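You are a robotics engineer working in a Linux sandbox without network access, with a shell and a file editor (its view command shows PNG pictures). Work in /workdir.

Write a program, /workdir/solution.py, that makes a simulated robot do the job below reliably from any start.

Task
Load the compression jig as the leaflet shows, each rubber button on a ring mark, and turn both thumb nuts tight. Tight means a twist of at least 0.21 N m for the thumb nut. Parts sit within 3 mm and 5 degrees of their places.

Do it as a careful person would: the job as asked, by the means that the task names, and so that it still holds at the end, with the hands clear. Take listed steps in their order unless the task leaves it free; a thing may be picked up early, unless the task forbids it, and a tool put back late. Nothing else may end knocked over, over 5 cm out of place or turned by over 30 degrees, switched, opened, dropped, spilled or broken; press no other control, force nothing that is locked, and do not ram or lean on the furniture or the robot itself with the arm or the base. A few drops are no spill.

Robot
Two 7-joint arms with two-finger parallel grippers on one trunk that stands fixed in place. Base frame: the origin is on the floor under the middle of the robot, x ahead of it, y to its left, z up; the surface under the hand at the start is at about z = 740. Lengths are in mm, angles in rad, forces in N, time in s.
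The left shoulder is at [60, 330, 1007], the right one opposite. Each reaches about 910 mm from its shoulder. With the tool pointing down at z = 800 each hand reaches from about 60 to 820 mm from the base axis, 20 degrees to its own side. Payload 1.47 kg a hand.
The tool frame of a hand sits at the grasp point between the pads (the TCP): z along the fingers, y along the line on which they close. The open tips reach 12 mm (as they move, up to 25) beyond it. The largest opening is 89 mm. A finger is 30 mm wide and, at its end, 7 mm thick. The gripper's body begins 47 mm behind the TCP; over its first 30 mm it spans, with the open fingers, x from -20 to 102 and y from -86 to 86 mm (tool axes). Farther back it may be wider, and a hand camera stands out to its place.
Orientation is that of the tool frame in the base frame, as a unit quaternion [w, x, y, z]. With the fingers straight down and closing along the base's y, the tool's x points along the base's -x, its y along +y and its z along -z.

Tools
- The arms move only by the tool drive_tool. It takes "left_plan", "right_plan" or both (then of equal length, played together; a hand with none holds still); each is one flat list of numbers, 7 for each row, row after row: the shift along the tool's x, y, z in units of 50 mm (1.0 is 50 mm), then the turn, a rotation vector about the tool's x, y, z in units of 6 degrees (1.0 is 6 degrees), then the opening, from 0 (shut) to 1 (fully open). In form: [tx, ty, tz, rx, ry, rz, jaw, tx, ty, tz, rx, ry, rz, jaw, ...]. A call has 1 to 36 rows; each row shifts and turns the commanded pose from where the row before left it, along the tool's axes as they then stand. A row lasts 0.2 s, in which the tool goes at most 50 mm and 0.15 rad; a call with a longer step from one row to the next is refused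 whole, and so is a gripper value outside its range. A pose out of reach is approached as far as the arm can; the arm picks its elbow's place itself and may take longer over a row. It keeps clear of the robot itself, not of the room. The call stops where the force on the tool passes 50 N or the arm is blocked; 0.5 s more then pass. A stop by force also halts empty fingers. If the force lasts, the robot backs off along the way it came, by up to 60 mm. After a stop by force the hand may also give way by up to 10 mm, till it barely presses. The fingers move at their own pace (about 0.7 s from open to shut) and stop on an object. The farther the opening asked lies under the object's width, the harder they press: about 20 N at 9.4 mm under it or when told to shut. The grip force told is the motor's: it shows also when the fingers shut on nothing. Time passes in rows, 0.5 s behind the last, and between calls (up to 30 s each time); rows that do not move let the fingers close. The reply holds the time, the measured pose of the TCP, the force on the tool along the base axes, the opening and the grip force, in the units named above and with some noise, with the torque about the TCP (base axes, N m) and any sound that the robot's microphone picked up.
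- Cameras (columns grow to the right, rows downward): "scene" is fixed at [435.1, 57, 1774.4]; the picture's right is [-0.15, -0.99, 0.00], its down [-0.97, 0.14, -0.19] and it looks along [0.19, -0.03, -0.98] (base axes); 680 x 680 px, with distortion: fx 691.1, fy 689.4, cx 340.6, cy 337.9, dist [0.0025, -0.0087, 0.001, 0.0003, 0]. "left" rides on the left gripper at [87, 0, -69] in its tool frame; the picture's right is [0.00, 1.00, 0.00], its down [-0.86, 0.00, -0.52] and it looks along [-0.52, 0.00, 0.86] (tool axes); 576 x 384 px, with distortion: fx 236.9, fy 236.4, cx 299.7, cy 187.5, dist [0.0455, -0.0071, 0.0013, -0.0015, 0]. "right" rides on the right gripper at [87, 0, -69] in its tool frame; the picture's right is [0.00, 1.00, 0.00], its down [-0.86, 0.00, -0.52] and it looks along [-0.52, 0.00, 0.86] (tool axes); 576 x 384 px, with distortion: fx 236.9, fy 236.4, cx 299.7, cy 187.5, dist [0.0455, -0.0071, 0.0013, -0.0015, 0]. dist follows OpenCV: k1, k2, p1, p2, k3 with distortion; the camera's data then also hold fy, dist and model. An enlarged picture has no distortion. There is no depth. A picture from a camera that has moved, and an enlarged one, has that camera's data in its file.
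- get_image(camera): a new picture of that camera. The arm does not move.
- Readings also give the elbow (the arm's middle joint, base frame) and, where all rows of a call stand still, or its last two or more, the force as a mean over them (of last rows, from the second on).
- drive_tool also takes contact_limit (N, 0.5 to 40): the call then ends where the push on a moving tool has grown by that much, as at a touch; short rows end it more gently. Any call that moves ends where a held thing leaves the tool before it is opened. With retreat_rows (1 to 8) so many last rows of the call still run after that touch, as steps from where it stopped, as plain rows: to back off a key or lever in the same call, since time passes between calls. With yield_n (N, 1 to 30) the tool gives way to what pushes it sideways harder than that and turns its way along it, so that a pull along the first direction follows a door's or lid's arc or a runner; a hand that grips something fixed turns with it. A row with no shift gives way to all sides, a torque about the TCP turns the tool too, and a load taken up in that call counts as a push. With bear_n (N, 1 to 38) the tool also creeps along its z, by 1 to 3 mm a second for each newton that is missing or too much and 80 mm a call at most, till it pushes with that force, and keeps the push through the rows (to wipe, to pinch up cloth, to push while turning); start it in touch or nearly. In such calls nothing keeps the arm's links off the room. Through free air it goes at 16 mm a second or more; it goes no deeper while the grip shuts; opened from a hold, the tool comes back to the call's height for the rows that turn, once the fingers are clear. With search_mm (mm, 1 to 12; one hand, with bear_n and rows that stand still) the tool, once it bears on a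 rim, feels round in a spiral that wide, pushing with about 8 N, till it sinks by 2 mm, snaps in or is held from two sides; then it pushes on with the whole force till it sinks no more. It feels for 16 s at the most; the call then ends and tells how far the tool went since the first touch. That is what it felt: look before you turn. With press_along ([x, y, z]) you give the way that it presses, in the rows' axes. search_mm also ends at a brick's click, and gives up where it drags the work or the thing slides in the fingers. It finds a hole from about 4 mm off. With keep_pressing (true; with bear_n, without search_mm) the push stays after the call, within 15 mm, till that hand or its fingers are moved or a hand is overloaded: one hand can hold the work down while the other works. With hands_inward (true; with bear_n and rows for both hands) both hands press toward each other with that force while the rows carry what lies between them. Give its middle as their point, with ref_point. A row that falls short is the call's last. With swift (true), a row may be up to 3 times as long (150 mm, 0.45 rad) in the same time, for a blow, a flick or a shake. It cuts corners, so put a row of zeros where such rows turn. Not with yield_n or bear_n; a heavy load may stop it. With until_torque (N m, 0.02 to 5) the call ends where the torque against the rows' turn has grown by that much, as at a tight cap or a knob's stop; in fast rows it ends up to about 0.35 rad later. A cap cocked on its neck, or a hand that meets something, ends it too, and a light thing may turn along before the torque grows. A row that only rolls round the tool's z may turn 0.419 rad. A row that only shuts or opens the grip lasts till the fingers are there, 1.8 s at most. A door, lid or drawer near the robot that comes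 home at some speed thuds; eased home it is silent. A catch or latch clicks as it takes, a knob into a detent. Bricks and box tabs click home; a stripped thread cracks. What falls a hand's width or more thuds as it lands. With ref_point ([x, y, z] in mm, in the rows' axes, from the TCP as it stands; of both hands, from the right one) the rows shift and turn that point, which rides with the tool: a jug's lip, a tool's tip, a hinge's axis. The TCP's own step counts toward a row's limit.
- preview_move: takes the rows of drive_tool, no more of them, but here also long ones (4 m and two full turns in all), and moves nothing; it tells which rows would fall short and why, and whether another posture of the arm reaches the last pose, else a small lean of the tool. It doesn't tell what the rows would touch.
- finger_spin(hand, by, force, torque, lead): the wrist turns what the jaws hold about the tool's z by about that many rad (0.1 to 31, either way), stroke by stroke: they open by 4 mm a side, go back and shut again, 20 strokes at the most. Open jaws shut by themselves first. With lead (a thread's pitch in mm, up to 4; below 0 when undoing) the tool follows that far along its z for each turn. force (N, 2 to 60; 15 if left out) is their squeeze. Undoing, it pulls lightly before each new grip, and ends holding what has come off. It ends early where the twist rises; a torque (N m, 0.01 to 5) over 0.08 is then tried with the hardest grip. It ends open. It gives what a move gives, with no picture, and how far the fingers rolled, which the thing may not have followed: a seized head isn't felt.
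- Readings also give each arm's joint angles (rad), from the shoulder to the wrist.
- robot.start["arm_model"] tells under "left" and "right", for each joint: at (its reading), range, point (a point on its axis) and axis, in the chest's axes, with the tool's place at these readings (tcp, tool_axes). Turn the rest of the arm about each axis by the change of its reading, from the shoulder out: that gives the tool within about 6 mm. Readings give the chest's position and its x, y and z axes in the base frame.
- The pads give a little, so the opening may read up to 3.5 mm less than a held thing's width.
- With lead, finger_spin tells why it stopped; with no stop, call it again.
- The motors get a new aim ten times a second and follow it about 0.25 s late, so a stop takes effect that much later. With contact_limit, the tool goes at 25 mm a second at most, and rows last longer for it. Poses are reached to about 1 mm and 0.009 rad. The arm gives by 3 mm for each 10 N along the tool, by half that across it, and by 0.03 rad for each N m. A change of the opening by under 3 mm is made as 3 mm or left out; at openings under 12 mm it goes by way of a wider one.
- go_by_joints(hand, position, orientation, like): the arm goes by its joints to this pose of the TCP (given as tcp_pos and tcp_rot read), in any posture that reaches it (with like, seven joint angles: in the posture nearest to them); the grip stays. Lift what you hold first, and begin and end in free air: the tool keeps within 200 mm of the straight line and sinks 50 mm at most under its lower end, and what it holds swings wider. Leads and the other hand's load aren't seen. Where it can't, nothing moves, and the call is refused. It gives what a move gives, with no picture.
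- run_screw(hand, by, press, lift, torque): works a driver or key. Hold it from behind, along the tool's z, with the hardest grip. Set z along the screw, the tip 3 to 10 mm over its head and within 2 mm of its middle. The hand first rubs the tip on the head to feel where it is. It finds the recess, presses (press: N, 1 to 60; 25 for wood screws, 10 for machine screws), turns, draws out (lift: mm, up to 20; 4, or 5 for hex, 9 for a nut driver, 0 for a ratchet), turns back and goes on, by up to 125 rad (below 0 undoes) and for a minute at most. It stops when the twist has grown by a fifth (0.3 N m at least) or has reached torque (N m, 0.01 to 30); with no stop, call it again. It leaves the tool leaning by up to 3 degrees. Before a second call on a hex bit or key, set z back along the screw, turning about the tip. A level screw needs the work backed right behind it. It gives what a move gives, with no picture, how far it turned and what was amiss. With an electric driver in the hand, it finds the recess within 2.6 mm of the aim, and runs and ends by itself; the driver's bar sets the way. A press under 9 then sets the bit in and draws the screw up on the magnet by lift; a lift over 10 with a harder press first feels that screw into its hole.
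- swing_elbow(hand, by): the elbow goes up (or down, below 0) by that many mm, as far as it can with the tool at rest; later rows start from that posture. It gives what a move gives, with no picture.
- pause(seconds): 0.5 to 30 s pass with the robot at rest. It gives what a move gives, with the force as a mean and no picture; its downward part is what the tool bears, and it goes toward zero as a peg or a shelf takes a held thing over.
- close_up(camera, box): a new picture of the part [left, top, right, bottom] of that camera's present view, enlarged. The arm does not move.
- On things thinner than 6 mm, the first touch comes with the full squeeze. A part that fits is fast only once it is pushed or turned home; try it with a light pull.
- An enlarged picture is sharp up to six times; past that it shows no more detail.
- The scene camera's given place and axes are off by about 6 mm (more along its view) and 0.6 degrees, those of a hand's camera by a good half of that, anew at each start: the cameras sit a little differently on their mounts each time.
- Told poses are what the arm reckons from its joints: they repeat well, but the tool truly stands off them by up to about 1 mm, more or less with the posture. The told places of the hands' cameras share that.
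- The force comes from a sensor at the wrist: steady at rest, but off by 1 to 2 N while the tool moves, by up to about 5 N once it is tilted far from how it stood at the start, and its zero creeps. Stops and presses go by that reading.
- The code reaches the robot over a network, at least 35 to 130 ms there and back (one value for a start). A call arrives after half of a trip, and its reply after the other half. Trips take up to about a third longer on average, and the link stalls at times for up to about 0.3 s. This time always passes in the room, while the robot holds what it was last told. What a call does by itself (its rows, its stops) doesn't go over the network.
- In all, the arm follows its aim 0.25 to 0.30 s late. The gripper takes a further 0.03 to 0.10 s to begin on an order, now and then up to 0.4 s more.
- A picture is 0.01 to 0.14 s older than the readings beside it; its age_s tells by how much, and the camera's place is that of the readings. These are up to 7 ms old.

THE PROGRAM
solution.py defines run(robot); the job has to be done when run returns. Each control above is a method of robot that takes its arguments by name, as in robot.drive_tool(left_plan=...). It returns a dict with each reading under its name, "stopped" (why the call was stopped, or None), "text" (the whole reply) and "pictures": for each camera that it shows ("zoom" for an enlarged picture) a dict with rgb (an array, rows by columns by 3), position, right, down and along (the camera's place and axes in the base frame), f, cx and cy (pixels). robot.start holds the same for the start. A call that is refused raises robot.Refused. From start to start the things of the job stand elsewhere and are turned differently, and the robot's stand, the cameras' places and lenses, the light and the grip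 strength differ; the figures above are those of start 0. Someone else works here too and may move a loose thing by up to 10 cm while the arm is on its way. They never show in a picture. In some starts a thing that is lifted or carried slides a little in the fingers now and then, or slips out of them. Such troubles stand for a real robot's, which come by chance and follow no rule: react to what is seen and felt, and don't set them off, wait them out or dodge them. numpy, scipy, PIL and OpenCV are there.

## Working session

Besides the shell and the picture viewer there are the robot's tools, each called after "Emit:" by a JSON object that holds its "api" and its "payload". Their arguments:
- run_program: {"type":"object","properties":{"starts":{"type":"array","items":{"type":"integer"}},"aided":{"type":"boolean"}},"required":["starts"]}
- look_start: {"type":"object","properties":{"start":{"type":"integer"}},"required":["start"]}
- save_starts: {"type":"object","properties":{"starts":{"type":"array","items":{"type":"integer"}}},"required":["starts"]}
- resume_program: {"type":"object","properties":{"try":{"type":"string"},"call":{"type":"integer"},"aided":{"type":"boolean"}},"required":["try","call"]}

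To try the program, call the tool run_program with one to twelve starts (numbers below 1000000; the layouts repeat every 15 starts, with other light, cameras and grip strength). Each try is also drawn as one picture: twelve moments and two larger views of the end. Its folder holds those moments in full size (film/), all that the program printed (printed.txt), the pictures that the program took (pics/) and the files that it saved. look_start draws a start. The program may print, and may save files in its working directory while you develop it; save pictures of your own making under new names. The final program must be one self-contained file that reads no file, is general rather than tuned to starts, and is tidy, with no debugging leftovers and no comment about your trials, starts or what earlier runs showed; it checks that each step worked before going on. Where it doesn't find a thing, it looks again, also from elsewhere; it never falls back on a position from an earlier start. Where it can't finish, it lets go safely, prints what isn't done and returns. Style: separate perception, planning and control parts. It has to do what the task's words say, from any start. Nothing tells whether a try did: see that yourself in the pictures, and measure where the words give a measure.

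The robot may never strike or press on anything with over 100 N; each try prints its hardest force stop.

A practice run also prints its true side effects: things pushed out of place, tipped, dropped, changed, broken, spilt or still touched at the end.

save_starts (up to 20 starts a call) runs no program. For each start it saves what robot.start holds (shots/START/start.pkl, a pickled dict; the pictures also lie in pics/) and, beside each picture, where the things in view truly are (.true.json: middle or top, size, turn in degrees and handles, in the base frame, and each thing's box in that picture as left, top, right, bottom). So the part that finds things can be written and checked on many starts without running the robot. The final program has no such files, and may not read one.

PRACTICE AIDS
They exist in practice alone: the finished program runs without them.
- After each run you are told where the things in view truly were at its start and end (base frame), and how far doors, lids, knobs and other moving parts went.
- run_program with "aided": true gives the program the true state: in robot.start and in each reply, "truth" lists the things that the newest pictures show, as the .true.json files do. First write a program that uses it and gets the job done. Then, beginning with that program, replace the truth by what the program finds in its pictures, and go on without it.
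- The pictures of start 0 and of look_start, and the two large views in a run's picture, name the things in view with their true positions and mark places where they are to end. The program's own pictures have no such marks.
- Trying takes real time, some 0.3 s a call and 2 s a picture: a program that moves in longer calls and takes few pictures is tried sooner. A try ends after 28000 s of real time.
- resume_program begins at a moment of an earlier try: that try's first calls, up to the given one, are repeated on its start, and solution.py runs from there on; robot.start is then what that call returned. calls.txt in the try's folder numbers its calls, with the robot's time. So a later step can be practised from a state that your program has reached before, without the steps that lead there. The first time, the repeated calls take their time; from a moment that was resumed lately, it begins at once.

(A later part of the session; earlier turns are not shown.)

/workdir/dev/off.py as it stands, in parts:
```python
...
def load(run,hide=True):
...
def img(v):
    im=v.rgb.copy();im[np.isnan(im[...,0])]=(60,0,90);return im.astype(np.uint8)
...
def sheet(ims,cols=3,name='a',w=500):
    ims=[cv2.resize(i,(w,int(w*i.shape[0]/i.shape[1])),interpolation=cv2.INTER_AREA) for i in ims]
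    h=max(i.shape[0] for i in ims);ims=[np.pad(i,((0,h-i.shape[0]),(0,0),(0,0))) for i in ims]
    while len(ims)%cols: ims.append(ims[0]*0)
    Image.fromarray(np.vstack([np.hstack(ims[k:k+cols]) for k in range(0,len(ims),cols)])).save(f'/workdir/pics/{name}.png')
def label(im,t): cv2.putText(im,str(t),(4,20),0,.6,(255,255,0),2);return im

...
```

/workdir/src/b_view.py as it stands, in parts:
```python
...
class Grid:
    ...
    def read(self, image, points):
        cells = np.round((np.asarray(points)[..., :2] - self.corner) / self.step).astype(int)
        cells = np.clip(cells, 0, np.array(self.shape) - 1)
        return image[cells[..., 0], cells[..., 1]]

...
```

Emit:
{"api": "run_program", "payload": {"starts": [4005,4011,4021,4022,4023,4024,4027,4028,4029,4031,4032,4034], "aided": true}}

```text
start 4005: the program ran to its end; ended at 746 s after 377 calls; force stops 0; side effects: cs nut is still touched; picture: runs/022_start4005/film.png
truly, at the start (base frame, mm): jig base middle [758.0, -15.0, 785.0], turned -90.0 degrees; rubber button middle [619.0, -176.0, 746.0], turned -78.0 degrees; rubber button middle [570.0, -150.0, 746.0], turned -88.0 degrees; rubber button middle [862.0, -234.0, 746.0], turned -67.0 degrees; spacer ring middle [534.0, 44.0, 745.0], turned -93.0 degrees; spacer ring middle [620.0, 90.0, 745.0], turned -91.0 degrees; steel plate middle [581.0, 238.0, 758.0], turned -95.0 degrees; rubber button middle [704.0, -238.0, 746.0], turned -66.0 degrees; rubber button middle [751.0, -325.0, 746.0], turned -79.0 degrees; rubber button middle [755.0, -161.0, 746.0], turned -61.0 degrees; spacer ring middle [529.0, -21.0, 745.0], turned -92.0 degrees; spacer ring middle [583.0, 11.0, 745.0], turned -107.0 degrees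; steel plate middle [660.0, 231.0, 758.0], turned -95.0 degrees; rubber button middle [527.0, -200.0, 746.0], turned -74.0 degrees; rubber button middle [701.0, -185.0, 746.0], turned -96.0 degrees; rubber button middle [771.0, -276.0, 746.0], turned -91.0 degrees
truly, at the end (base frame, mm): jig base middle [720.0, -2.0, 785.0], turned -90.0 degrees; steel plate middle [719.0, -2.0, 813.0], turned -91.0 degrees; steel plate middle [720.0, -2.0, 793.0], turned -90.0 degrees; steel plate middle [720.0, -3.0, 772.0], turned -91.0 degrees; thumb nut middle [851.0, -19.0, 754.0], turned -131.0 degrees; thumb nut middle [621.0, 22.0, 749.0], turned 150.0 degrees; plate rest middle [660.0, 231.0, 747.0], turned -95.0 degrees; locking pin middle [600.0, -460.0, 748.0], turned -90.0 degrees; locking pin middle [600.0, -515.0, 748.0], turned -90.0 degrees; leaflet middle [959.0, 31.0, 873.0], turned -82.0 degrees; support anvil middle [713.0, -478.0, 771.0], turned -90.0 degrees; loading beam middle [588.0, -720.0, 755.0], turned -90.0 degrees; support anvil middle [713.0, -542.0, 771.0], turned -90.0 degrees
#292 Setback: the nut does not show on its stud
#312 Setback: the nut does not show on its stud
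#330 Setback: the nut part is no longer where it was
#338 Setback: the nut part is no longer where it was
#346 Setback: the nut part is no longer where it was
#373 Setback: the nut does not go over its stud
#375 Setback: the nut part met something on its way down
#377 Setback: the nut part met something on its way down
#377 Not done: the nut part met something on its way down
real 687 s, cpu 32 s

start 4011: the program ran to its end; ended at 693 s after 351 calls; force stops 0; side effects: cs plate is still touched; picture: runs/022_start4011/film.png
truly, at the start (base frame, mm): jig base middle [758.0, -15.0, 785.0], turned -90.0 degrees; rubber button middle [606.0, -165.0, 746.0], turned -103.0 degrees; rubber button middle [553.0, -204.0, 746.0], turned -90.0 degrees; rubber button middle [816.0, -202.0, 746.0], turned -91.0 degrees; spacer ring middle [553.0, 113.0, 745.0], turned -65.0 degrees; spacer ring middle [674.0, -7.0, 745.0], turned -97.0 degrees; steel plate middle [623.0, 236.0, 758.0], turned -97.0 degrees; rubber button middle [639.0, -224.0, 746.0], turned -85.0 degrees; rubber button middle [703.0, -243.0, 746.0], turned -89.0 degrees; rubber button middle [755.0, -191.0, 746.0], turned -92.0 degrees; spacer ring middle [631.0, 65.0, 745.0], turned -106.0 degrees; spacer ring middle [692.0, 88.0, 745.0], turned -92.0 degrees; steel plate middle [702.0, 226.0, 758.0], turned -97.0 degrees; rubber button middle [689.0, -342.0, 746.0], turned -90.0 degrees; rubber button middle [691.0, -159.0, 746.0], turned -91.0 degrees; rubber button middle [769.0, -268.0, 746.0], turned -98.0 degrees
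truly, at the end (base frame, mm): jig base middle [719.0, -3.0, 785.0], turned -90.0 degrees; spacer ring middle [553.0, 113.0, 745.0], turned -65.0 degrees; steel plate middle [623.0, 236.0, 758.0], turned -97.0 degrees; rubber button middle [719.0, 37.0, 783.0], turned -15.0 degrees; rubber button middle [718.0, -2.0, 783.0], turned 26.0 degrees; rubber button middle [718.0, -40.0, 783.0], turned -32.0 degrees; spacer ring middle [719.0, 69.0, 781.0], turned -102.0 degrees; steel plate middle [719.0, -2.0, 772.0], turned -91.0 degrees; rubber button middle [689.0, -342.0, 746.0], turned -90.0 degrees; rubber button middle [691.0, -159.0, 746.0], turned -91.0 degrees; rubber button middle [769.0, -268.0, 746.0], turned -98.0 degrees; spacer ring middle [718.0, -76.0, 781.0], turned -94.0 degrees; spacer ring middle [588.0, -32.0, 745.0], turned -69.0 degrees; steel plate middle [720.0, 33.0, 847.0], turned -91.0 degrees; thumb nut middle [556.0, -105.0, 748.0], turned -79.0 degrees; thumb nut middle [633.0, -3.0, 748.0], turned -42.0 degrees
#158 Setback: the spacer does not go down to its seat
#231 Setback: the stud does not show
#251 Setback: the stud does not show
#271 Setback: the stud does not show
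#291 Setback: the stud does not show
#311 Setback: the stud does not show
#331 Setback: the stud does not show
#351 Setback: the stud does not show
#351 Not done: the stud does not show
real 617 s, cpu 41 s

start 4021: the program ran to its end; ended at 1142 s after 423 calls; force stops 0; side effects: none; picture: runs/022_start4021/film.png
truly, at the start (base frame, mm): jig base middle [758.0, -15.0, 785.0], turned -90.0 degrees; rubber button middle [619.0, -185.0, 746.0], turned -105.0 degrees; rubber button middle [707.0, -241.0, 746.0], turned -100.0 degrees; rubber button middle [804.0, -339.0, 746.0], turned -90.0 degrees; spacer ring middle [516.0, 39.0, 745.0], turned -90.0 degrees; spacer ring middle [668.0, 65.0, 745.0], turned -75.0 degrees; steel plate middle [593.0, 207.0, 758.0], turned -84.0 degrees; rubber button middle [594.0, -238.0, 746.0], turned -97.0 degrees; rubber button middle [714.0, -300.0, 746.0], turned -79.0 degrees; rubber button middle [768.0, -172.0, 746.0], turned -101.0 degrees; spacer ring middle [675.0, -116.0, 745.0], turned -116.0 degrees; spacer ring middle [647.0, 7.0, 745.0], turned -105.0 degrees; steel plate middle [673.0, 215.0, 758.0], turned -84.0 degrees; rubber button middle [530.0, -226.0, 746.0], turned -88.0 degrees; rubber button middle [566.0, -55.0, 746.0], turned -91.0 degrees; rubber button middle [784.0, -223.0, 746.0], turned -79.0 degrees
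truly, at the end (base frame, mm): jig base middle [720.0, -1.0, 785.0], turned -90.0 degrees; steel plate middle [721.0, -1.0, 812.0], turned -90.0 degrees; spacer ring middle [720.0, -73.0, 781.0], turned -118.0 degrees; steel plate middle [720.0, -1.0, 772.0], turned -90.0 degrees; spacer ring middle [721.0, -72.0, 801.0], turned -74.0 degrees; steel plate middle [721.0, -1.0, 792.0], turned -90.0 degrees; thumb nut middle [720.0, -73.0, 824.0], turned -163.0 degrees; thumb nut middle [720.0, 71.0, 825.0], turned 174.0 degrees; locking pin middle [600.0, -460.0, 748.0], turned -90.0 degrees; locking pin middle [600.0, -515.0, 748.0], turned -90.0 degrees; support anvil middle [713.0, -478.0, 771.0], turned -90.0 degrees; loading beam middle [588.0, -720.0, 755.0], turned -90.0 degrees; support anvil middle [713.0, -542.0, 771.0], turned -90.0 degrees; plate rest middle [673.0, 215.0, 747.0], turned -84.0 degrees
#235 Setback: the spacer part has left the left hand
real 1434 s, cpu 29 s

start 4022: the program ran to its end; ended at 287 s after 138 calls; force stops 0; side effects: none; picture: runs/022_start4022/film.png
truly, at the start (base frame, mm): jig base middle [758.0, -15.0, 785.0], turned -90.0 degrees; rubber button middle [583.0, -69.0, 746.0], turned -63.0 degrees; rubber button middle [820.0, -284.0, 746.0], turned -75.0 degrees; rubber button middle [781.0, -336.0, 746.0], turned -68.0 degrees; spacer ring middle [682.0, 78.0, 745.0], turned -72.0 degrees; spacer ring middle [688.0, -34.0, 745.0], turned -80.0 degrees; steel plate middle [569.0, 245.0, 758.0], turned -98.0 degrees; rubber button middle [634.0, -215.0, 746.0], turned -96.0 degrees; rubber button middle [570.0, -225.0, 746.0], turned -109.0 degrees; rubber button middle [678.0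, -111.0, 746.0], turned -91.0 degrees; spacer ring middle [598.0, 97.0, 745.0], turned -97.0 degrees; spacer ring middle [636.0, 36.0, 745.0], turned -102.0 degrees; steel plate middle [648.0, 233.0, 758.0], turned -98.0 degrees; rubber button middle [711.0, -363.0, 746.0], turned -96.0 degrees; rubber button middle [752.0, -188.0, 746.0], turned -54.0 degrees; rubber button middle [744.0, -268.0, 746.0], turned -83.0 degrees
truly, at the end (base frame, mm): jig base middle [721.0, -1.0, 785.0], turned -90.0 degrees; rubber button middle [583.0, -69.0, 746.0], turned -63.0 degrees; rubber button middle [720.0, -39.0, 762.0], turned -125.0 degrees; rubber button middle [721.0, -1.0, 762.0], turned 5.0 degrees; spacer ring middle [720.0, 72.0, 761.0], turned -71.0 degrees; spacer ring middle [720.0, -73.0, 761.0], turned -70.0 degrees; steel plate middle [569.0, 245.0, 758.0], turned -98.0 degrees; rubber button middle [634.0, -215.0, 746.0], turned -96.0 degrees; rubber button middle [570.0, -225.0, 746.0], turned -109.0 degrees; rubber button middle [689.0, -187.0, 746.0], turned -101.0 degrees; spacer ring middle [598.0, 97.0, 745.0], turned -97.0 degrees; spacer ring middle [636.0, 36.0, 745.0], turned -102.0 degrees; steel plate middle [648.0, 233.0, 758.0], turned -98.0 degrees; rubber button middle [711.0, -363.0, 746.0], turned -96.0 degrees; rubber button middle [752.0, -188.0, 746.0], turned -54.0 degrees; rubber button middle [744.0, -268.0, 746.0], turned -83.0 degrees
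#102 Setback: no black part is in sight
#108 Setback: no black part is in sight
#113 Setback: no black part is in sight
#118 Setback: no black part is in sight
#123 Setback: no black part is in sight
#128 Setback: no black part is in sight
#133 Setback: no black part is in sight
#138 Setback: no black part is in sight
#138 Not done: no black part is in sight
real 254 s, cpu 26 s

start 4023: the program ran to its end; ended at 141 s after 73 calls; force stops 0; side effects: none; picture: runs/022_start4023/film.png
truly, at the start (base frame, mm): jig base middle [758.0, -15.0, 785.0], turned -90.0 degrees; rubber button middle [534.0, -107.0, 746.0], turned -76.0 degrees; rubber button middle [675.0, -242.0, 746.0], turned -65.0 degrees; rubber button middle [878.0, -248.0, 746.0], turned -86.0 degrees; spacer ring middle [678.0, 82.0, 745.0], turned -101.0 degrees; spacer ring middle [681.0, 16.0, 745.0], turned -86.0 degrees; steel plate middle [583.0, 249.0, 758.0], turned -99.0 degrees; rubber button middle [543.0, -233.0, 746.0], turned -92.0 degrees; rubber button middle [692.0, -326.0, 746.0], turned -88.0 degrees; rubber button middle [834.0, -196.0, 746.0], turned -76.0 degrees; spacer ring middle [589.0, 59.0, 745.0], turned -113.0 degrees; spacer ring middle [636.0, 14.0, 745.0], turned -112.0 degrees; steel plate middle [662.0, 237.0, 758.0], turned -99.0 degrees; rubber button middle [624.0, -340.0, 746.0], turned -110.0 degrees; rubber button middle [732.0, -146.0, 746.0], turned -94.0 degrees; rubber button middle [774.0, -257.0, 746.0], turned -95.0 degrees
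truly, at the end (base frame, mm): jig base middle [758.0, -15.0, 785.0], turned -90.0 degrees; rubber button middle [534.0, -107.0, 746.0], turned -76.0 degrees; rubber button middle [675.0, -242.0, 746.0], turned -65.0 degrees; rubber button middle [878.0, -248.0, 746.0], turned -86.0 degrees; spacer ring middle [678.0, 82.0, 745.0], turned -101.0 degrees; spacer ring middle [681.0, 16.0, 745.0], turned -86.0 degrees; steel plate middle [583.0, 249.0, 758.0], turned -99.0 degrees; rubber button middle [543.0, -233.0, 746.0], turned -92.0 degrees; rubber button middle [692.0, -326.0, 746.0], turned -88.0 degrees; rubber button middle [834.0, -196.0, 746.0], turned -76.0 degrees; spacer ring middle [589.0, 59.0, 745.0], turned -113.0 degrees; spacer ring middle [636.0, 14.0, 745.0], turned -112.0 degrees; steel plate middle [662.0, 237.0, 758.0], turned -99.0 degrees; rubber button middle [624.0, -340.0, 746.0], turned -110.0 degrees; rubber button middle [732.0, -146.0, 746.0], turned -94.0 degrees; rubber button middle [774.0, -257.0, 746.0], turned -95.0 degrees
#10 Setback: the views of the jig do not agree
#19 Setback: the views of the jig do not agree
#28 Setback: the views of the jig do not agree
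#37 Setback: the views of the jig do not agree
#46 Setback: the views of the jig do not agree
#55 Setback: the views of the jig do not agree
#64 Setback: the views of the jig do not agree
#73 Setback: the views of the jig do not agree
#73 Not done: the views of the jig do not agree
real 130 s, cpu 18 s

start 4024: the program ran to its end; ended at 1442 s after 767 calls; force stops 0; side effects: cs plate is still touched; picture: runs/022_start4024/film.png
truly, at the start (base frame, mm): jig base middle [758.0, -15.0, 785.0], turned -90.0 degrees; rubber button middle [592.0, -194.0, 746.0], turned -93.0 degrees; rubber button middle [665.0, -241.0, 746.0], turned -90.0 degrees; rubber button middle [794.0, -347.0, 746.0], turned -121.0 degrees; spacer ring middle [674.0, 47.0, 745.0], turned -84.0 degrees; spacer ring middle [592.0, 64.0, 745.0], turned -87.0 degrees; steel plate middle [600.0, 223.0, 758.0], turned -82.0 degrees; rubber button middle [641.0, -188.0, 746.0], turned -103.0 degrees; rubber button middle [563.0, -269.0, 746.0], turned -125.0 degrees; rubber button middle [769.0, -184.0, 746.0], turned -80.0 degrees; spacer ring middle [540.0, 13.0, 745.0], turned -80.0 degrees; spacer ring middle [635.0, -1.0, 745.0], turned -88.0 degrees; steel plate middle [679.0, 233.0, 758.0], turned -82.0 degrees; rubber button middle [717.0, -368.0, 746.0], turned -109.0 degrees; rubber button middle [700.0, -170.0, 746.0], turned -97.0 degrees; rubber button middle [769.0, -257.0, 746.0], turned -108.0 degrees
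truly, at the end (base frame, mm): jig base middle [719.0, -1.0, 785.0], turned -90.0 degrees; spacer ring middle [720.0, -74.0, 801.0], turned -107.0 degrees; steel plate middle [601.0, 226.0, 758.0], turned -83.0 degrees; spacer ring middle [719.0, 71.0, 801.0], turned -66.0 degrees; steel plate middle [719.0, -1.0, 772.0], turned -90.0 degrees; rubber button middle [720.0, -39.0, 803.0], turned -48.0 degrees; rubber button middle [719.0, 35.0, 803.0], turned -2.0 degrees; rubber button middle [719.0, -2.0, 803.0], turned -41.0 degrees; steel plate middle [719.0, -2.0, 793.0], turned -90.0 degrees; thumb nut middle [580.0, -110.0, 748.0], turned -86.0 degrees; thumb nut middle [652.0, -106.0, 748.0], turned -77.0 degrees; plate rest middle [679.0, 233.0, 747.0], turned -82.0 degrees; locking pin middle [600.0, -460.0, 748.0], turned -90.0 degrees; locking pin middle [600.0, -515.0, 748.0], turned -90.0 degrees; support anvil middle [713.0, -478.0, 771.0], turned -90.0 degrees; loading beam middle [588.0, -720.0, 755.0], turned -90.0 degrees
#54 Setback: the jaws did not close on the spacer part
#206 Setback: the stud does not show
#224 Setback: the plate part has left the left hand
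#405 Setback: the stud does not show
#425 Setback: the stud does not show
#476 Setback: the ring mark does not show
#623 Setback: the plate does not go onto the stud
#668 Setback: no spacer part is in sight
#720 Setback: the green part has left the left hand
#765 Setback: the plate does not go onto the stud
#767 Setback: the plate part met something on its way down
#767 Not done: the plate part met something on its way down
real 1355 s, cpu 73 s

start 4027: the program ran to its end; ended at 1174 s after 409 calls; force stops 0; side effects: none; picture: runs/022_start4027/film.png
truly, at the start (base frame, mm): jig base middle [758.0, -15.0, 785.0], turned -90.0 degrees; rubber button middle [579.0, -139.0, 746.0], turned -91.0 degrees; rubber button middle [815.0, -284.0, 746.0], turned -100.0 degrees; rubber button middle [754.0, -340.0, 746.0], turned -73.0 degrees; spacer ring middle [539.0, 83.0, 745.0], turned -53.0 degrees; spacer ring middle [674.0, -28.0, 745.0], turned -101.0 degrees; steel plate middle [610.0, 229.0, 758.0], turned -89.0 degrees; rubber button middle [623.0, -217.0, 746.0], turned -69.0 degrees; rubber button middle [697.0, -247.0, 746.0], turned -117.0 degrees; rubber button middle [766.0, -179.0, 746.0], turned -93.0 degrees; spacer ring middle [585.0, 31.0, 745.0], turned -53.0 degrees; spacer ring middle [664.0, 51.0, 745.0], turned -90.0 degrees; steel plate middle [690.0, 231.0, 758.0], turned -89.0 degrees; rubber button middle [545.0, -292.0, 746.0], turned -64.0 degrees; rubber button middle [690.0, -171.0, 746.0], turned -97.0 degrees; rubber button middle [761.0, -283.0, 746.0], turned -65.0 degrees
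truly, at the end (base frame, mm): jig base middle [719.0, -1.0, 785.0], turned -90.0 degrees; steel plate middle [720.0, 0.0, 812.0], turned -91.0 degrees; steel plate middle [719.0, 0.0, 772.0], turned -91.0 degrees; steel plate middle [720.0, -1.0, 792.0], turned -90.0 degrees; thumb nut middle [720.0, 71.0, 825.0], turned 48.0 degrees; thumb nut middle [719.0, -73.0, 824.0], turned 136.0 degrees; locking pin middle [600.0, -460.0, 748.0], turned -90.0 degrees; locking pin middle [600.0, -515.0, 748.0], turned -90.0 degrees; support anvil middle [713.0, -478.0, 771.0], turned -90.0 degrees; loading beam middle [588.0, -720.0, 755.0], turned -90.0 degrees
real 1435 s, cpu 23 s

start 4028: the program ran to its end; ended at 1115 s after 396 calls; force stops 0; side effects: none; picture: runs/022_start4028/film.png
truly, at the start (base frame, mm): jig base middle [758.0, -15.0, 785.0], turned -90.0 degrees; rubber button middle [575.0, -173.0, 746.0], turned -92.0 degrees; rubber button middle [705.0, -248.0, 746.0], turned -91.0 degrees; rubber button middle [741.0, -340.0, 746.0], turned -63.0 degrees; spacer ring middle [688.0, 24.0, 745.0], turned -97.0 degrees; spacer ring middle [646.0, 73.0, 745.0], turned -85.0 degrees; steel plate middle [623.0, 195.0, 758.0], turned -78.0 degrees; rubber button middle [596.0, -239.0, 746.0], turned -96.0 degrees; rubber button middle [681.0, -300.0, 746.0], turned -108.0 degrees; rubber button middle [738.0, -186.0, 746.0], turned -87.0 degrees; spacer ring middle [540.0, 77.0, 745.0], turned -119.0 degrees; spacer ring middle [593.0, 13.0, 745.0], turned -127.0 degrees; steel plate middle [701.0, 211.0, 758.0], turned -78.0 degrees; rubber button middle [596.0, -314.0, 746.0], turned -92.0 degrees; rubber button middle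 [805.0, -237.0, 746.0], turned -82.0 degrees; rubber button middle [755.0, -252.0, 746.0], turned -100.0 degrees
truly, at the end (base frame, mm): jig base middle [720.0, -1.0, 785.0], turned -90.0 degrees; steel plate middle [720.0, -2.0, 792.0], turned -90.0 degrees; spacer ring middle [721.0, -72.0, 801.0], turned -135.0 degrees; steel plate middle [720.0, -2.0, 772.0], turned -90.0 degrees; spacer ring middle [720.0, -73.0, 781.0], turned -88.0 degrees; steel plate middle [721.0, -2.0, 812.0], turned -90.0 degrees; thumb nut middle [720.0, -73.0, 824.0], turned 164.0 degrees; thumb nut middle [720.0, 71.0, 825.0], turned -67.0 degrees; locking pin middle [600.0, -460.0, 748.0], turned -90.0 degrees; locking pin middle [600.0, -515.0, 748.0], turned -90.0 degrees; support anvil middle [713.0, -478.0, 771.0], turned -90.0 degrees; loading beam middle [588.0, -720.0, 755.0], turned -90.0 degrees; support anvil middle [713.0, -542.0, 771.0], turned -90.0 degrees
#300 Setback: the nut does not go over its stud
real 1362 s, cpu 23 s

start 4029: the program ran to its end; ended at 1027 s after 468 calls; force stops 0; side effects: none; picture: runs/022_start4029/film.png
truly, at the start (base frame, mm): jig base middle [758.0, -15.0, 785.0], turned -90.0 degrees; rubber button middle [571.0, -190.0, 746.0], turned -86.0 degrees; rubber button middle [674.0, -238.0, 746.0], turned -97.0 degrees; rubber button middle [782.0, -329.0, 746.0], turned -109.0 degrees; spacer ring middle [680.0, -42.0, 745.0], turned -102.0 degrees; spacer ring middle [678.0, 24.0, 745.0], turned -90.0 degrees; steel plate middle [559.0, 199.0, 758.0], turned -87.0 degrees; rubber button middle [616.0, -254.0, 746.0], turned -97.0 degrees; rubber button middle [683.0, -300.0, 746.0],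 turned -57.0 degrees; rubber button middle [740.0, -177.0, 746.0], turned -66.0 degrees; spacer ring middle [536.0, 2.0, 745.0], turned -118.0 degrees; spacer ring middle [599.0, 62.0, 745.0], turned -66.0 degrees; steel plate middle [639.0, 204.0, 758.0], turned -87.0 degrees; rubber button middle [699.0, -359.0, 746.0], turned -111.0 degrees; rubber button middle [665.0, -189.0, 746.0], turned -105.0 degrees; rubber button middle [792.0, -178.0, 746.0], turned -107.0 degrees
truly, at the end (base frame, mm): jig base middle [718.0, -3.0, 785.0], turned -90.0 degrees; spacer ring middle [717.0, -75.0, 761.0], turned -101.0 degrees; steel plate middle [717.0, -3.0, 813.0], turned -90.0 degrees; steel plate middle [717.0, -4.0, 793.0], turned -90.0 degrees; spacer ring middle [718.0, -74.0, 781.0], turned -83.0 degrees; spacer ring middle [717.0, -75.0, 801.0], turned -148.0 degrees; steel plate middle [718.0, -3.0, 772.0], turned -90.0 degrees; thumb nut middle [718.0, 69.0, 829.0], turned 52.0 degrees; plate rest middle [639.0, 204.0, 747.0], turned -87.0 degrees; leaflet middle [937.0, -54.0, 873.0], turned -87.0 degrees; locking pin middle [600.0, -460.0, 748.0], turned -90.0 degrees; locking pin middle [600.0, -515.0, 748.0], turned -90.0 degrees; support anvil middle [713.0, -478.0, 771.0], turned -90.0 degrees; loading beam middle [588.0, -720.0, 755.0], turned -90.0 degrees
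#40 Setback: the spacer part has left the right hand
#333 Setback: the nut does not show on its stud
#345 Setback: the nut part has left the right hand
#359 Setback: the nut part has left the right hand
#387 Setback: the nut does not go over its stud
#418 Setback: the nut does not go over its stud
#452 Setback: no nut part is in sight
#460 Setback: no nut part is in sight
#468 Setback: no nut part is in sight
#468 Not done: no nut part is in sight
real 1043 s, cpu 42 s

start 4031: the program ran to its end; ended at 994 s after 499 calls; force stops 0; side effects: cs plate is still touched; picture: runs/022_start4031/film.png
truly, at the start (base frame, mm): jig base middle [758.0, -15.0, 785.0], turned -90.0 degrees; rubber button middle [636.0, -190.0, 746.0], turned -62.0 degrees; rubber button middle [707.0, -251.0, 746.0], turned -97.0 degrees; rubber button middle [762.0, -340.0, 746.0], turned -66.0 degrees; spacer ring middle [682.0, -53.0, 745.0], turned -86.0 degrees; spacer ring middle [680.0, 67.0, 745.0], turned -111.0 degrees; steel plate middle [545.0, 191.0, 758.0], turned -90.0 degrees; rubber button middle [569.0, -217.0, 746.0], turned -101.0 degrees; rubber button middle [681.0, -353.0, 746.0], turned -111.0 degrees; rubber button middle [738.0, -167.0, 746.0], turned -104.0 degrees; spacer ring middle [552.0, 8.0, 745.0], turned -123.0 degrees; spacer ring middle [672.0, 8.0, 745.0], turned -104.0 degrees; steel plate middle [625.0, 191.0, 758.0], turned -90.0 degrees; rubber button middle [586.0, -294.0, 746.0], turned -79.0 degrees; rubber button middle [687.0, -199.0, 746.0], turned -90.0 degrees; rubber button middle [790.0, -263.0, 746.0], turned -86.0 degrees
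truly, at the end (base frame, mm): jig base middle [719.0, -5.0, 785.0], turned -90.0 degrees; spacer ring middle [719.0, 67.0, 761.0], turned -131.0 degrees; steel plate middle [719.0, -42.0, 844.0], turned -90.0 degrees; spacer ring middle [719.0, 67.0, 801.0], turned -113.0 degrees; spacer ring middle [719.0, -76.0, 801.0], turned -125.0 degrees; steel plate middle [719.0, -6.0, 793.0], turned -90.0 degrees; rubber button middle [720.0, 32.0, 803.0], turned 0.0 degrees; rubber button middle [720.0, -5.0, 803.0], turned -29.0 degrees; rubber button middle [720.0, -43.0, 803.0], turned -27.0 degrees; spacer ring middle [720.0, 67.0, 781.0], turned -48.0 degrees; steel plate middle [719.0, -5.0, 772.0], turned -90.0 degrees; thumb nut middle [589.0, -118.0, 748.0], turned -100.0 degrees; thumb nut middle [537.0, -148.0, 748.0], turned -83.0 degrees; leaflet middle [980.0, -30.0, 873.0], turned -76.0 degrees; plate rest middle [627.0, 190.0, 747.0], turned -90.0 degrees; guide post middle [783.0, -478.0, 810.0], turned -90.0 degrees
#323 Setback: the plate part has left the left hand
#357 Setback: the plate does not go onto the stud
#378 Setback: the stud does not show
#399 Setback: the stud does not show
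#420 Setback: the stud does not show
#457 Setback: the plate does not go onto the stud
#478 Setback: the stud does not show
#499 Setback: the stud does not show
#499 Not done: the stud does not show
real 887 s, cpu 49 s

start 4032: the program ran to its end; ended at 1309 s after 494 calls; force stops 0; side effects: none; picture: runs/022_start4032/film.png
truly, at the start (base frame, mm): jig base middle [758.0, -15.0, 785.0], turned -90.0 degrees; rubber button middle [561.0, -192.0, 746.0], turned -72.0 degrees; rubber button middle [816.0, -226.0, 746.0], turned -61.0 degrees; rubber button middle [628.0, -179.0, 746.0], turned -104.0 degrees; spacer ring middle [520.0, 2.0, 745.0], turned -93.0 degrees; spacer ring middle [601.0, 67.0, 745.0], turned -70.0 degrees; steel plate middle [609.0, 210.0, 758.0], turned -89.0 degrees; rubber button middle [635.0, -230.0, 746.0], turned -73.0 degrees; rubber button middle [718.0, -296.0, 746.0], turned -100.0 degrees; rubber button middle [751.0, -149.0, 746.0], turned -96.0 degrees; spacer ring middle [550.0, 51.0, 745.0], turned -66.0 degrees; spacer ring middle [624.0, 5.0, 745.0], turned -95.0 degrees; steel plate middle [689.0, 211.0, 758.0], turned -89.0 degrees; rubber button middle [604.0, -292.0, 746.0], turned -57.0 degrees; rubber button middle [687.0, -166.0, 746.0], turned -80.0 degrees; rubber button middle [746.0, -227.0, 746.0], turned -115.0 degrees
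truly, at the end (base frame, mm): jig base middle [719.0, 0.0, 785.0], turned -90.0 degrees; steel plate middle [719.0, 0.0, 813.0], turned -90.0 degrees; spacer ring middle [719.0, -72.0, 801.0], turned -88.0 degrees; steel plate middle [720.0, 1.0, 772.0], turned -90.0 degrees; steel plate middle [719.0, 0.0, 792.0], turned -90.0 degrees; thumb nut middle [719.0, -72.0, 824.0], turned 162.0 degrees; thumb nut middle [719.0, 72.0, 826.0], turned -102.0 degrees; locking pin middle [600.0, -460.0, 748.0], turned -90.0 degrees; locking pin middle [600.0, -515.0, 748.0], turned -90.0 degrees; support anvil middle [713.0, -478.0, 771.0], turned -90.0 degrees; loading beam middle [588.0, -720.0, 755.0], turned -90.0 degrees
#284 Setback: the red layer does not come right
real 1487 s, cpu 33 s

start 4034: the program ran to its end; ended at 183 s after 87 calls; force stops 0; side effects: cs black is still touched; picture: runs/022_start4034/film.png
truly, at the start (base frame, mm): jig base middle [758.0, -15.0, 785.0], turned -90.0 degrees; rubber button middle [642.0, -178.0, 746.0], turned -104.0 degrees; rubber button middle [698.0, -254.0, 746.0], turned -84.0 degrees; rubber button middle [853.0, -293.0, 746.0], turned -52.0 degrees; spacer ring middle [524.0, 47.0, 745.0], turned -112.0 degrees; spacer ring middle [657.0, 60.0, 745.0], turned -70.0 degrees; steel plate middle [578.0, 202.0, 758.0], turned -84.0 degrees; rubber button middle [572.0, -231.0, 746.0], turned -107.0 degrees; rubber button middle [747.0, -322.0, 746.0], turned -66.0 degrees; rubber button middle [750.0, -154.0, 746.0], turned -100.0 degrees; spacer ring middle [611.0, 70.0, 745.0], turned -103.0 degrees; spacer ring middle [687.0, -56.0, 745.0], turned -79.0 degrees; steel plate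 middle [658.0, 210.0, 758.0], turned -84.0 degrees; rubber button middle [641.0, -344.0, 746.0], turned -60.0 degrees; rubber button middle [694.0, -202.0, 746.0], turned -101.0 degrees; rubber button middle [749.0, -227.0, 746.0], turned -100.0 degrees
truly, at the end (base frame, mm): jig base middle [720.0, 0.0, 785.0], turned -91.0 degrees; rubber button middle [642.0, -177.0, 746.0], turned -103.0 degrees; rubber button middle [698.0, -254.0, 746.0], turned -84.0 degrees; rubber button middle [853.0, -293.0, 746.0], turned -52.0 degrees; spacer ring middle [524.0, 47.0, 745.0], turned -112.0 degrees; spacer ring middle [721.0, 72.0, 761.0], turned -71.0 degrees; steel plate middle [578.0, 202.0, 758.0], turned -84.0 degrees; rubber button middle [572.0, -231.0, 746.0], turned -107.0 degrees; rubber button middle [747.0, -322.0, 746.0], turned -66.0 degrees; rubber button middle [750.0, -154.0, 746.0], turned -100.0 degrees; spacer ring middle [611.0, 70.0, 745.0], turned -103.0 degrees; spacer ring middle [719.0, -72.0, 761.0], turned -80.0 degrees; steel plate middle [658.0, 210.0, 758.0], turned -84.0 degrees; rubber button middle [641.0, -344.0, 746.0], turned -60.0 degrees; rubber button middle [694.0, -202.0, 746.0], turned -101.0 degrees; rubber button middle [749.0, -227.0, 746.0], turned -100.0 degrees
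#73 Setback: the black part met something on its way down
#75 Setback: the black part met something on its way down
#77 Setback: the black part met something on its way down
#79 Setback: the black part met something on its way down
#81 Setback: the black part met something on its way down
#83 Setback: the black part met something on its way down
#85 Setback: the black part met something on its way down
#87 Setback: the black part met something on its way down
#87 Not done: the black part met something on its way down
real 169 s, cpu 10 s
```

```bash
cd /workdir; cat > dev/lg.sh <<'EOF'
#!/bin/bash
# lg.sh RUN from to [width]
awk -v a=$2 -v b=$3 '{ if (match($0,/^  #[0-9]+/)) n=substr($0,4,RLENGTH-3)+0; if (n>=a && n<=b) print }' /workdir/runs/$1/log.txt | sed -E "s/ T \[[^]]*\]//; s/ j4,7 [-0-9.]+ [-0-9.]+//; s/\{'contact_limit': ([0-9.]+)\}/cl\1/; s/drive //; s/ t[0-9]+ / /; s/\{'stopped': .stopped in row ([0-9]+)[^:]*: (.{25}).*/STOP\1 \2/; s/locate_//; s/  +/ /g; s/\[0. 0. 0.\] //; s/\[ /[/g" | cut -c1-${4:-170}
EOF
chmod +x dev/lg.sh; dev/lg.sh 022_start4023 5 10; dev/lg.sh 022_start4034 60 73; grep -m3 survey_bench runs/022_start4022/log.txt | cut -c1-420; grep survey_bench runs/022_start4022/log.txt | tail -1; python - <<'EOF'
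exec(open('/workdir/dev/off.py').read())
V=load('022_start4023',False);W=load('022_start4034')
z=sorted(glob.glob('runs/022_start4022/pics/*zoom.png'))
ims=[label(img(V[n]),n) for n in list(V)[:3]]+[label(img(W[n]),n) for n in list(W)[-2:]]+[np.array(Image.open(z[-2]).convert('RGB'))[150:600]]
sheet(ims,3,w=520)
EOF
```

```text
 #5 l n19 [700.6 -5.1 880.1] F [-0.2, -0.4, 0.6] w 88.8 0.1 
 #6 look l f237
 = marks [754.7 -15.09 763.78] [0.33 12.42 7.78] [0. 0. -0.12] q1.00
 #7 l n13 [715.5 26.2 871.5] F [0.3, 0.1, 0.4] w 88.8 0.1 
 #8 look l f237
 = marks [756.84 -11.89 763.36] [3.21 -2.13 7.36] q1.00
 #9 l n12 [697.1 30.4 884.1] F [-0.2, 0.0, 0.0] w 88.8 0.0 
 #10 look l f237
 = marks [760.88 -16.38 764.17] [-4.49 -4.06 8.17] q0.99
 = calibrate_mount [-2.12 -2.22 4.22] [8.83 20.95 -31.36] [759.1 -14.81 757.6 ] 92.00506946725335 0.7623898632470958
!! Setback: the views of the jig do not agree
 #60 r n5 [713.8 -74.3 864. ] F [0.7, 0.2, -0.1] w 28.3 0.0 
 #61 r n18 [329.9 -431. 928.6] F [0.1, -0.1, 0.2] w 28.3 0.1 
 #62 l n8 [675. -0.3 881.2] F [-0.3, 0.3, 0.4] w 88.9 0.0 
 #63 look l f432
 = jig [719.15 -0.43 756. ] 89.1 [-0.57 1.61 0. ] [0. 0. -0.84] q0.72
 = spacer_score q0.62
 = spacer_score q0.65
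 = find_round_parts spa(648,-19)0.71
 = plan_filling l black(643,-176)>(718,-38) l24 h-40/-80 d0 r20.0/9.2
 #64 l n8 [640. -173.3 828.5] F [-0.4, 0.3, 0.3] w 38.7 0.1 
 #65 look l f237
 = find_kind bla(641,-178)0.96
 = round_part black [641.57 -177.81 752.5 ] [0.37 -0.01 0. ] q0.92
 = find_round_parts bla(642,-178)0.95 red(572,-230)0.75 gre(693,-202)0.97
 #66 l n5 [638.9 -175.7 787.3] F [-0.4, 0.1, -0.2] w 38.7 0.1 
 #67 l n7 [638.9 -175.2 770.2] F [-0.7, -0.1, 0.1] w 38.7 0.1 cl4.0 
 #68 l n1 [638.5 -175.6 771.1] F [0.0, -0.1, 0.8] w 27.6 24.5 
 #69 l n4 [638. -175.3 794.9] F [-0.2, 0.0, -0.1] w 27.6 23.9 
 #70 l n11 [711.4 2.5 872.5] F [-0.1, 0.1, 0.2] w 27.3 24.1 
 #71 look l f602
 = round_part black [711.93 -1.32 853.29] [0.08 -0.05 -0.61] q0.28
 = marks [719.67 -0.2 756. ] [0.25 -0.51 0. ] [0. 0. 0.03] q0.56
 #72 l n10 [719.3 -34.3 802.9] F [-0.2, -0.2, -0.1] w 27.3 24.0 
 #73 l n8 [718.3 -34. 793.1] F [-0.5, -0.3, 0.7] w 27.3 23.9 cl3.0 STOP8 the force on the tool cha
!! Setback: the black part met something on its way down
    = survey_bench red(631,-216)0.95 gre(741,-270)0.95 red(567,-225)0.95 gre(750,-190)0.95 red(676,-112)0.95 gre(708,-365)0.94 bla(818,-286)0.94 bla(778,-338)0.90 red(570,-458)0.78 spa(686,-34)0.76 bas(757,-17)0.76 spa(634,36)0.75 spa(597,96)0.72 spa(682,76)0.70 pla(727,220)0.68 pla(568,244)0.63 pla(648,233)0.58
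    = survey_bench red(632,-215)0.96 red(677,-110)0.96 gre(751,-188)0.95 gre(742,-268)0.95 gre(709,-363)0.94 red(568,-224)0.94 bla(778,-336)0.92 bla(819,-285)0.92 spa(636,36)0.76 pla(569,246)0.75 spa(687,-32)0.74 red(571,-456)0.74 spa(683,78)0.73 bas(758,-16)0.72 pla(728,222)0.72 pla(649,234)0.71 spa(597,98)0.67
    = survey_bench red(677,-110)0.96 red(632,-215)0.95 gre(751,-188)0.95 gre(742,-268)0.95 gre(709,-363)0.94 red(568,-223)0.94 bla(819,-285)0.92 bla(778,-336)0.92 red(571,-457)0.76 spa(636,36)0.76 pla(569,246)0.75 bas(758,-16)0.72 pla(649,234)0.71 pla(728,222)0.71 spa(598,97)0.67
    = survey_bench red(632,-215)0.95 red(568,-224)0.95 gre(751,-188)0.95 gre(709,-363)0.94 gre(742,-268)0.94 red(687,-187)0.94 red(570,-456)0.75 pla(569,246)0.75 spa(636,36)0.75 pla(649,234)0.72 pla(728,222)0.71 spa(597,98)0.69
```

View /workdir/pics/a.png

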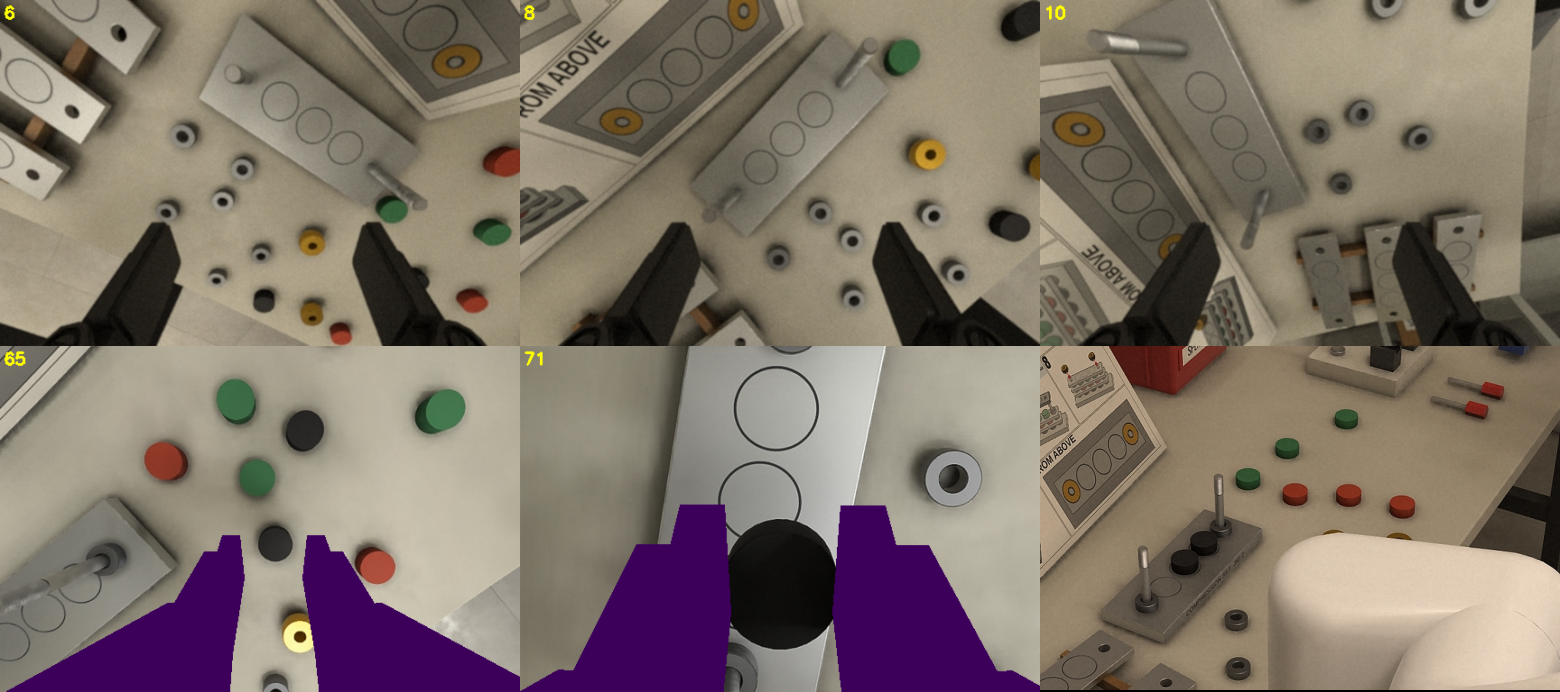

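```bash
cd /workdir; ls; wc -l src/*.py; cat mk.sh; ls runs | tail -30
```

```text
__pycache__
dev
mk.sh
mont.py
pics
runs
shots
solution.py
src
start0
  150 src/a_head.py
  244 src/b_view.py
  246 src/c_fit.py
  441 src/d_plan.py
  182 src/e_ctrl.py
  492 src/f_job.py
 1755 total
#!/bin/sh
cd /workdir; cat src/*.py dev/dbg.py "$@" > solution.py; python -m py_compile solution.py && python -m pyflakes solution.py 2>/dev/null | head
013_start3003
013_start3004
013_start3005
013_start3006
013_start3007
014_start3007
015_start3007
016_start3007
017_start3007
018_start3007
019_start3007
020_start4005
020_start4006
020_start4009
020_start4011
020_start4015
020_start4018
021_start4006
022_start4005
022_start4011
022_start4021
022_start4022
022_start4023
022_start4024
022_start4027
022_start4028
022_start4029
022_start4031
022_start4032
022_start4034
```

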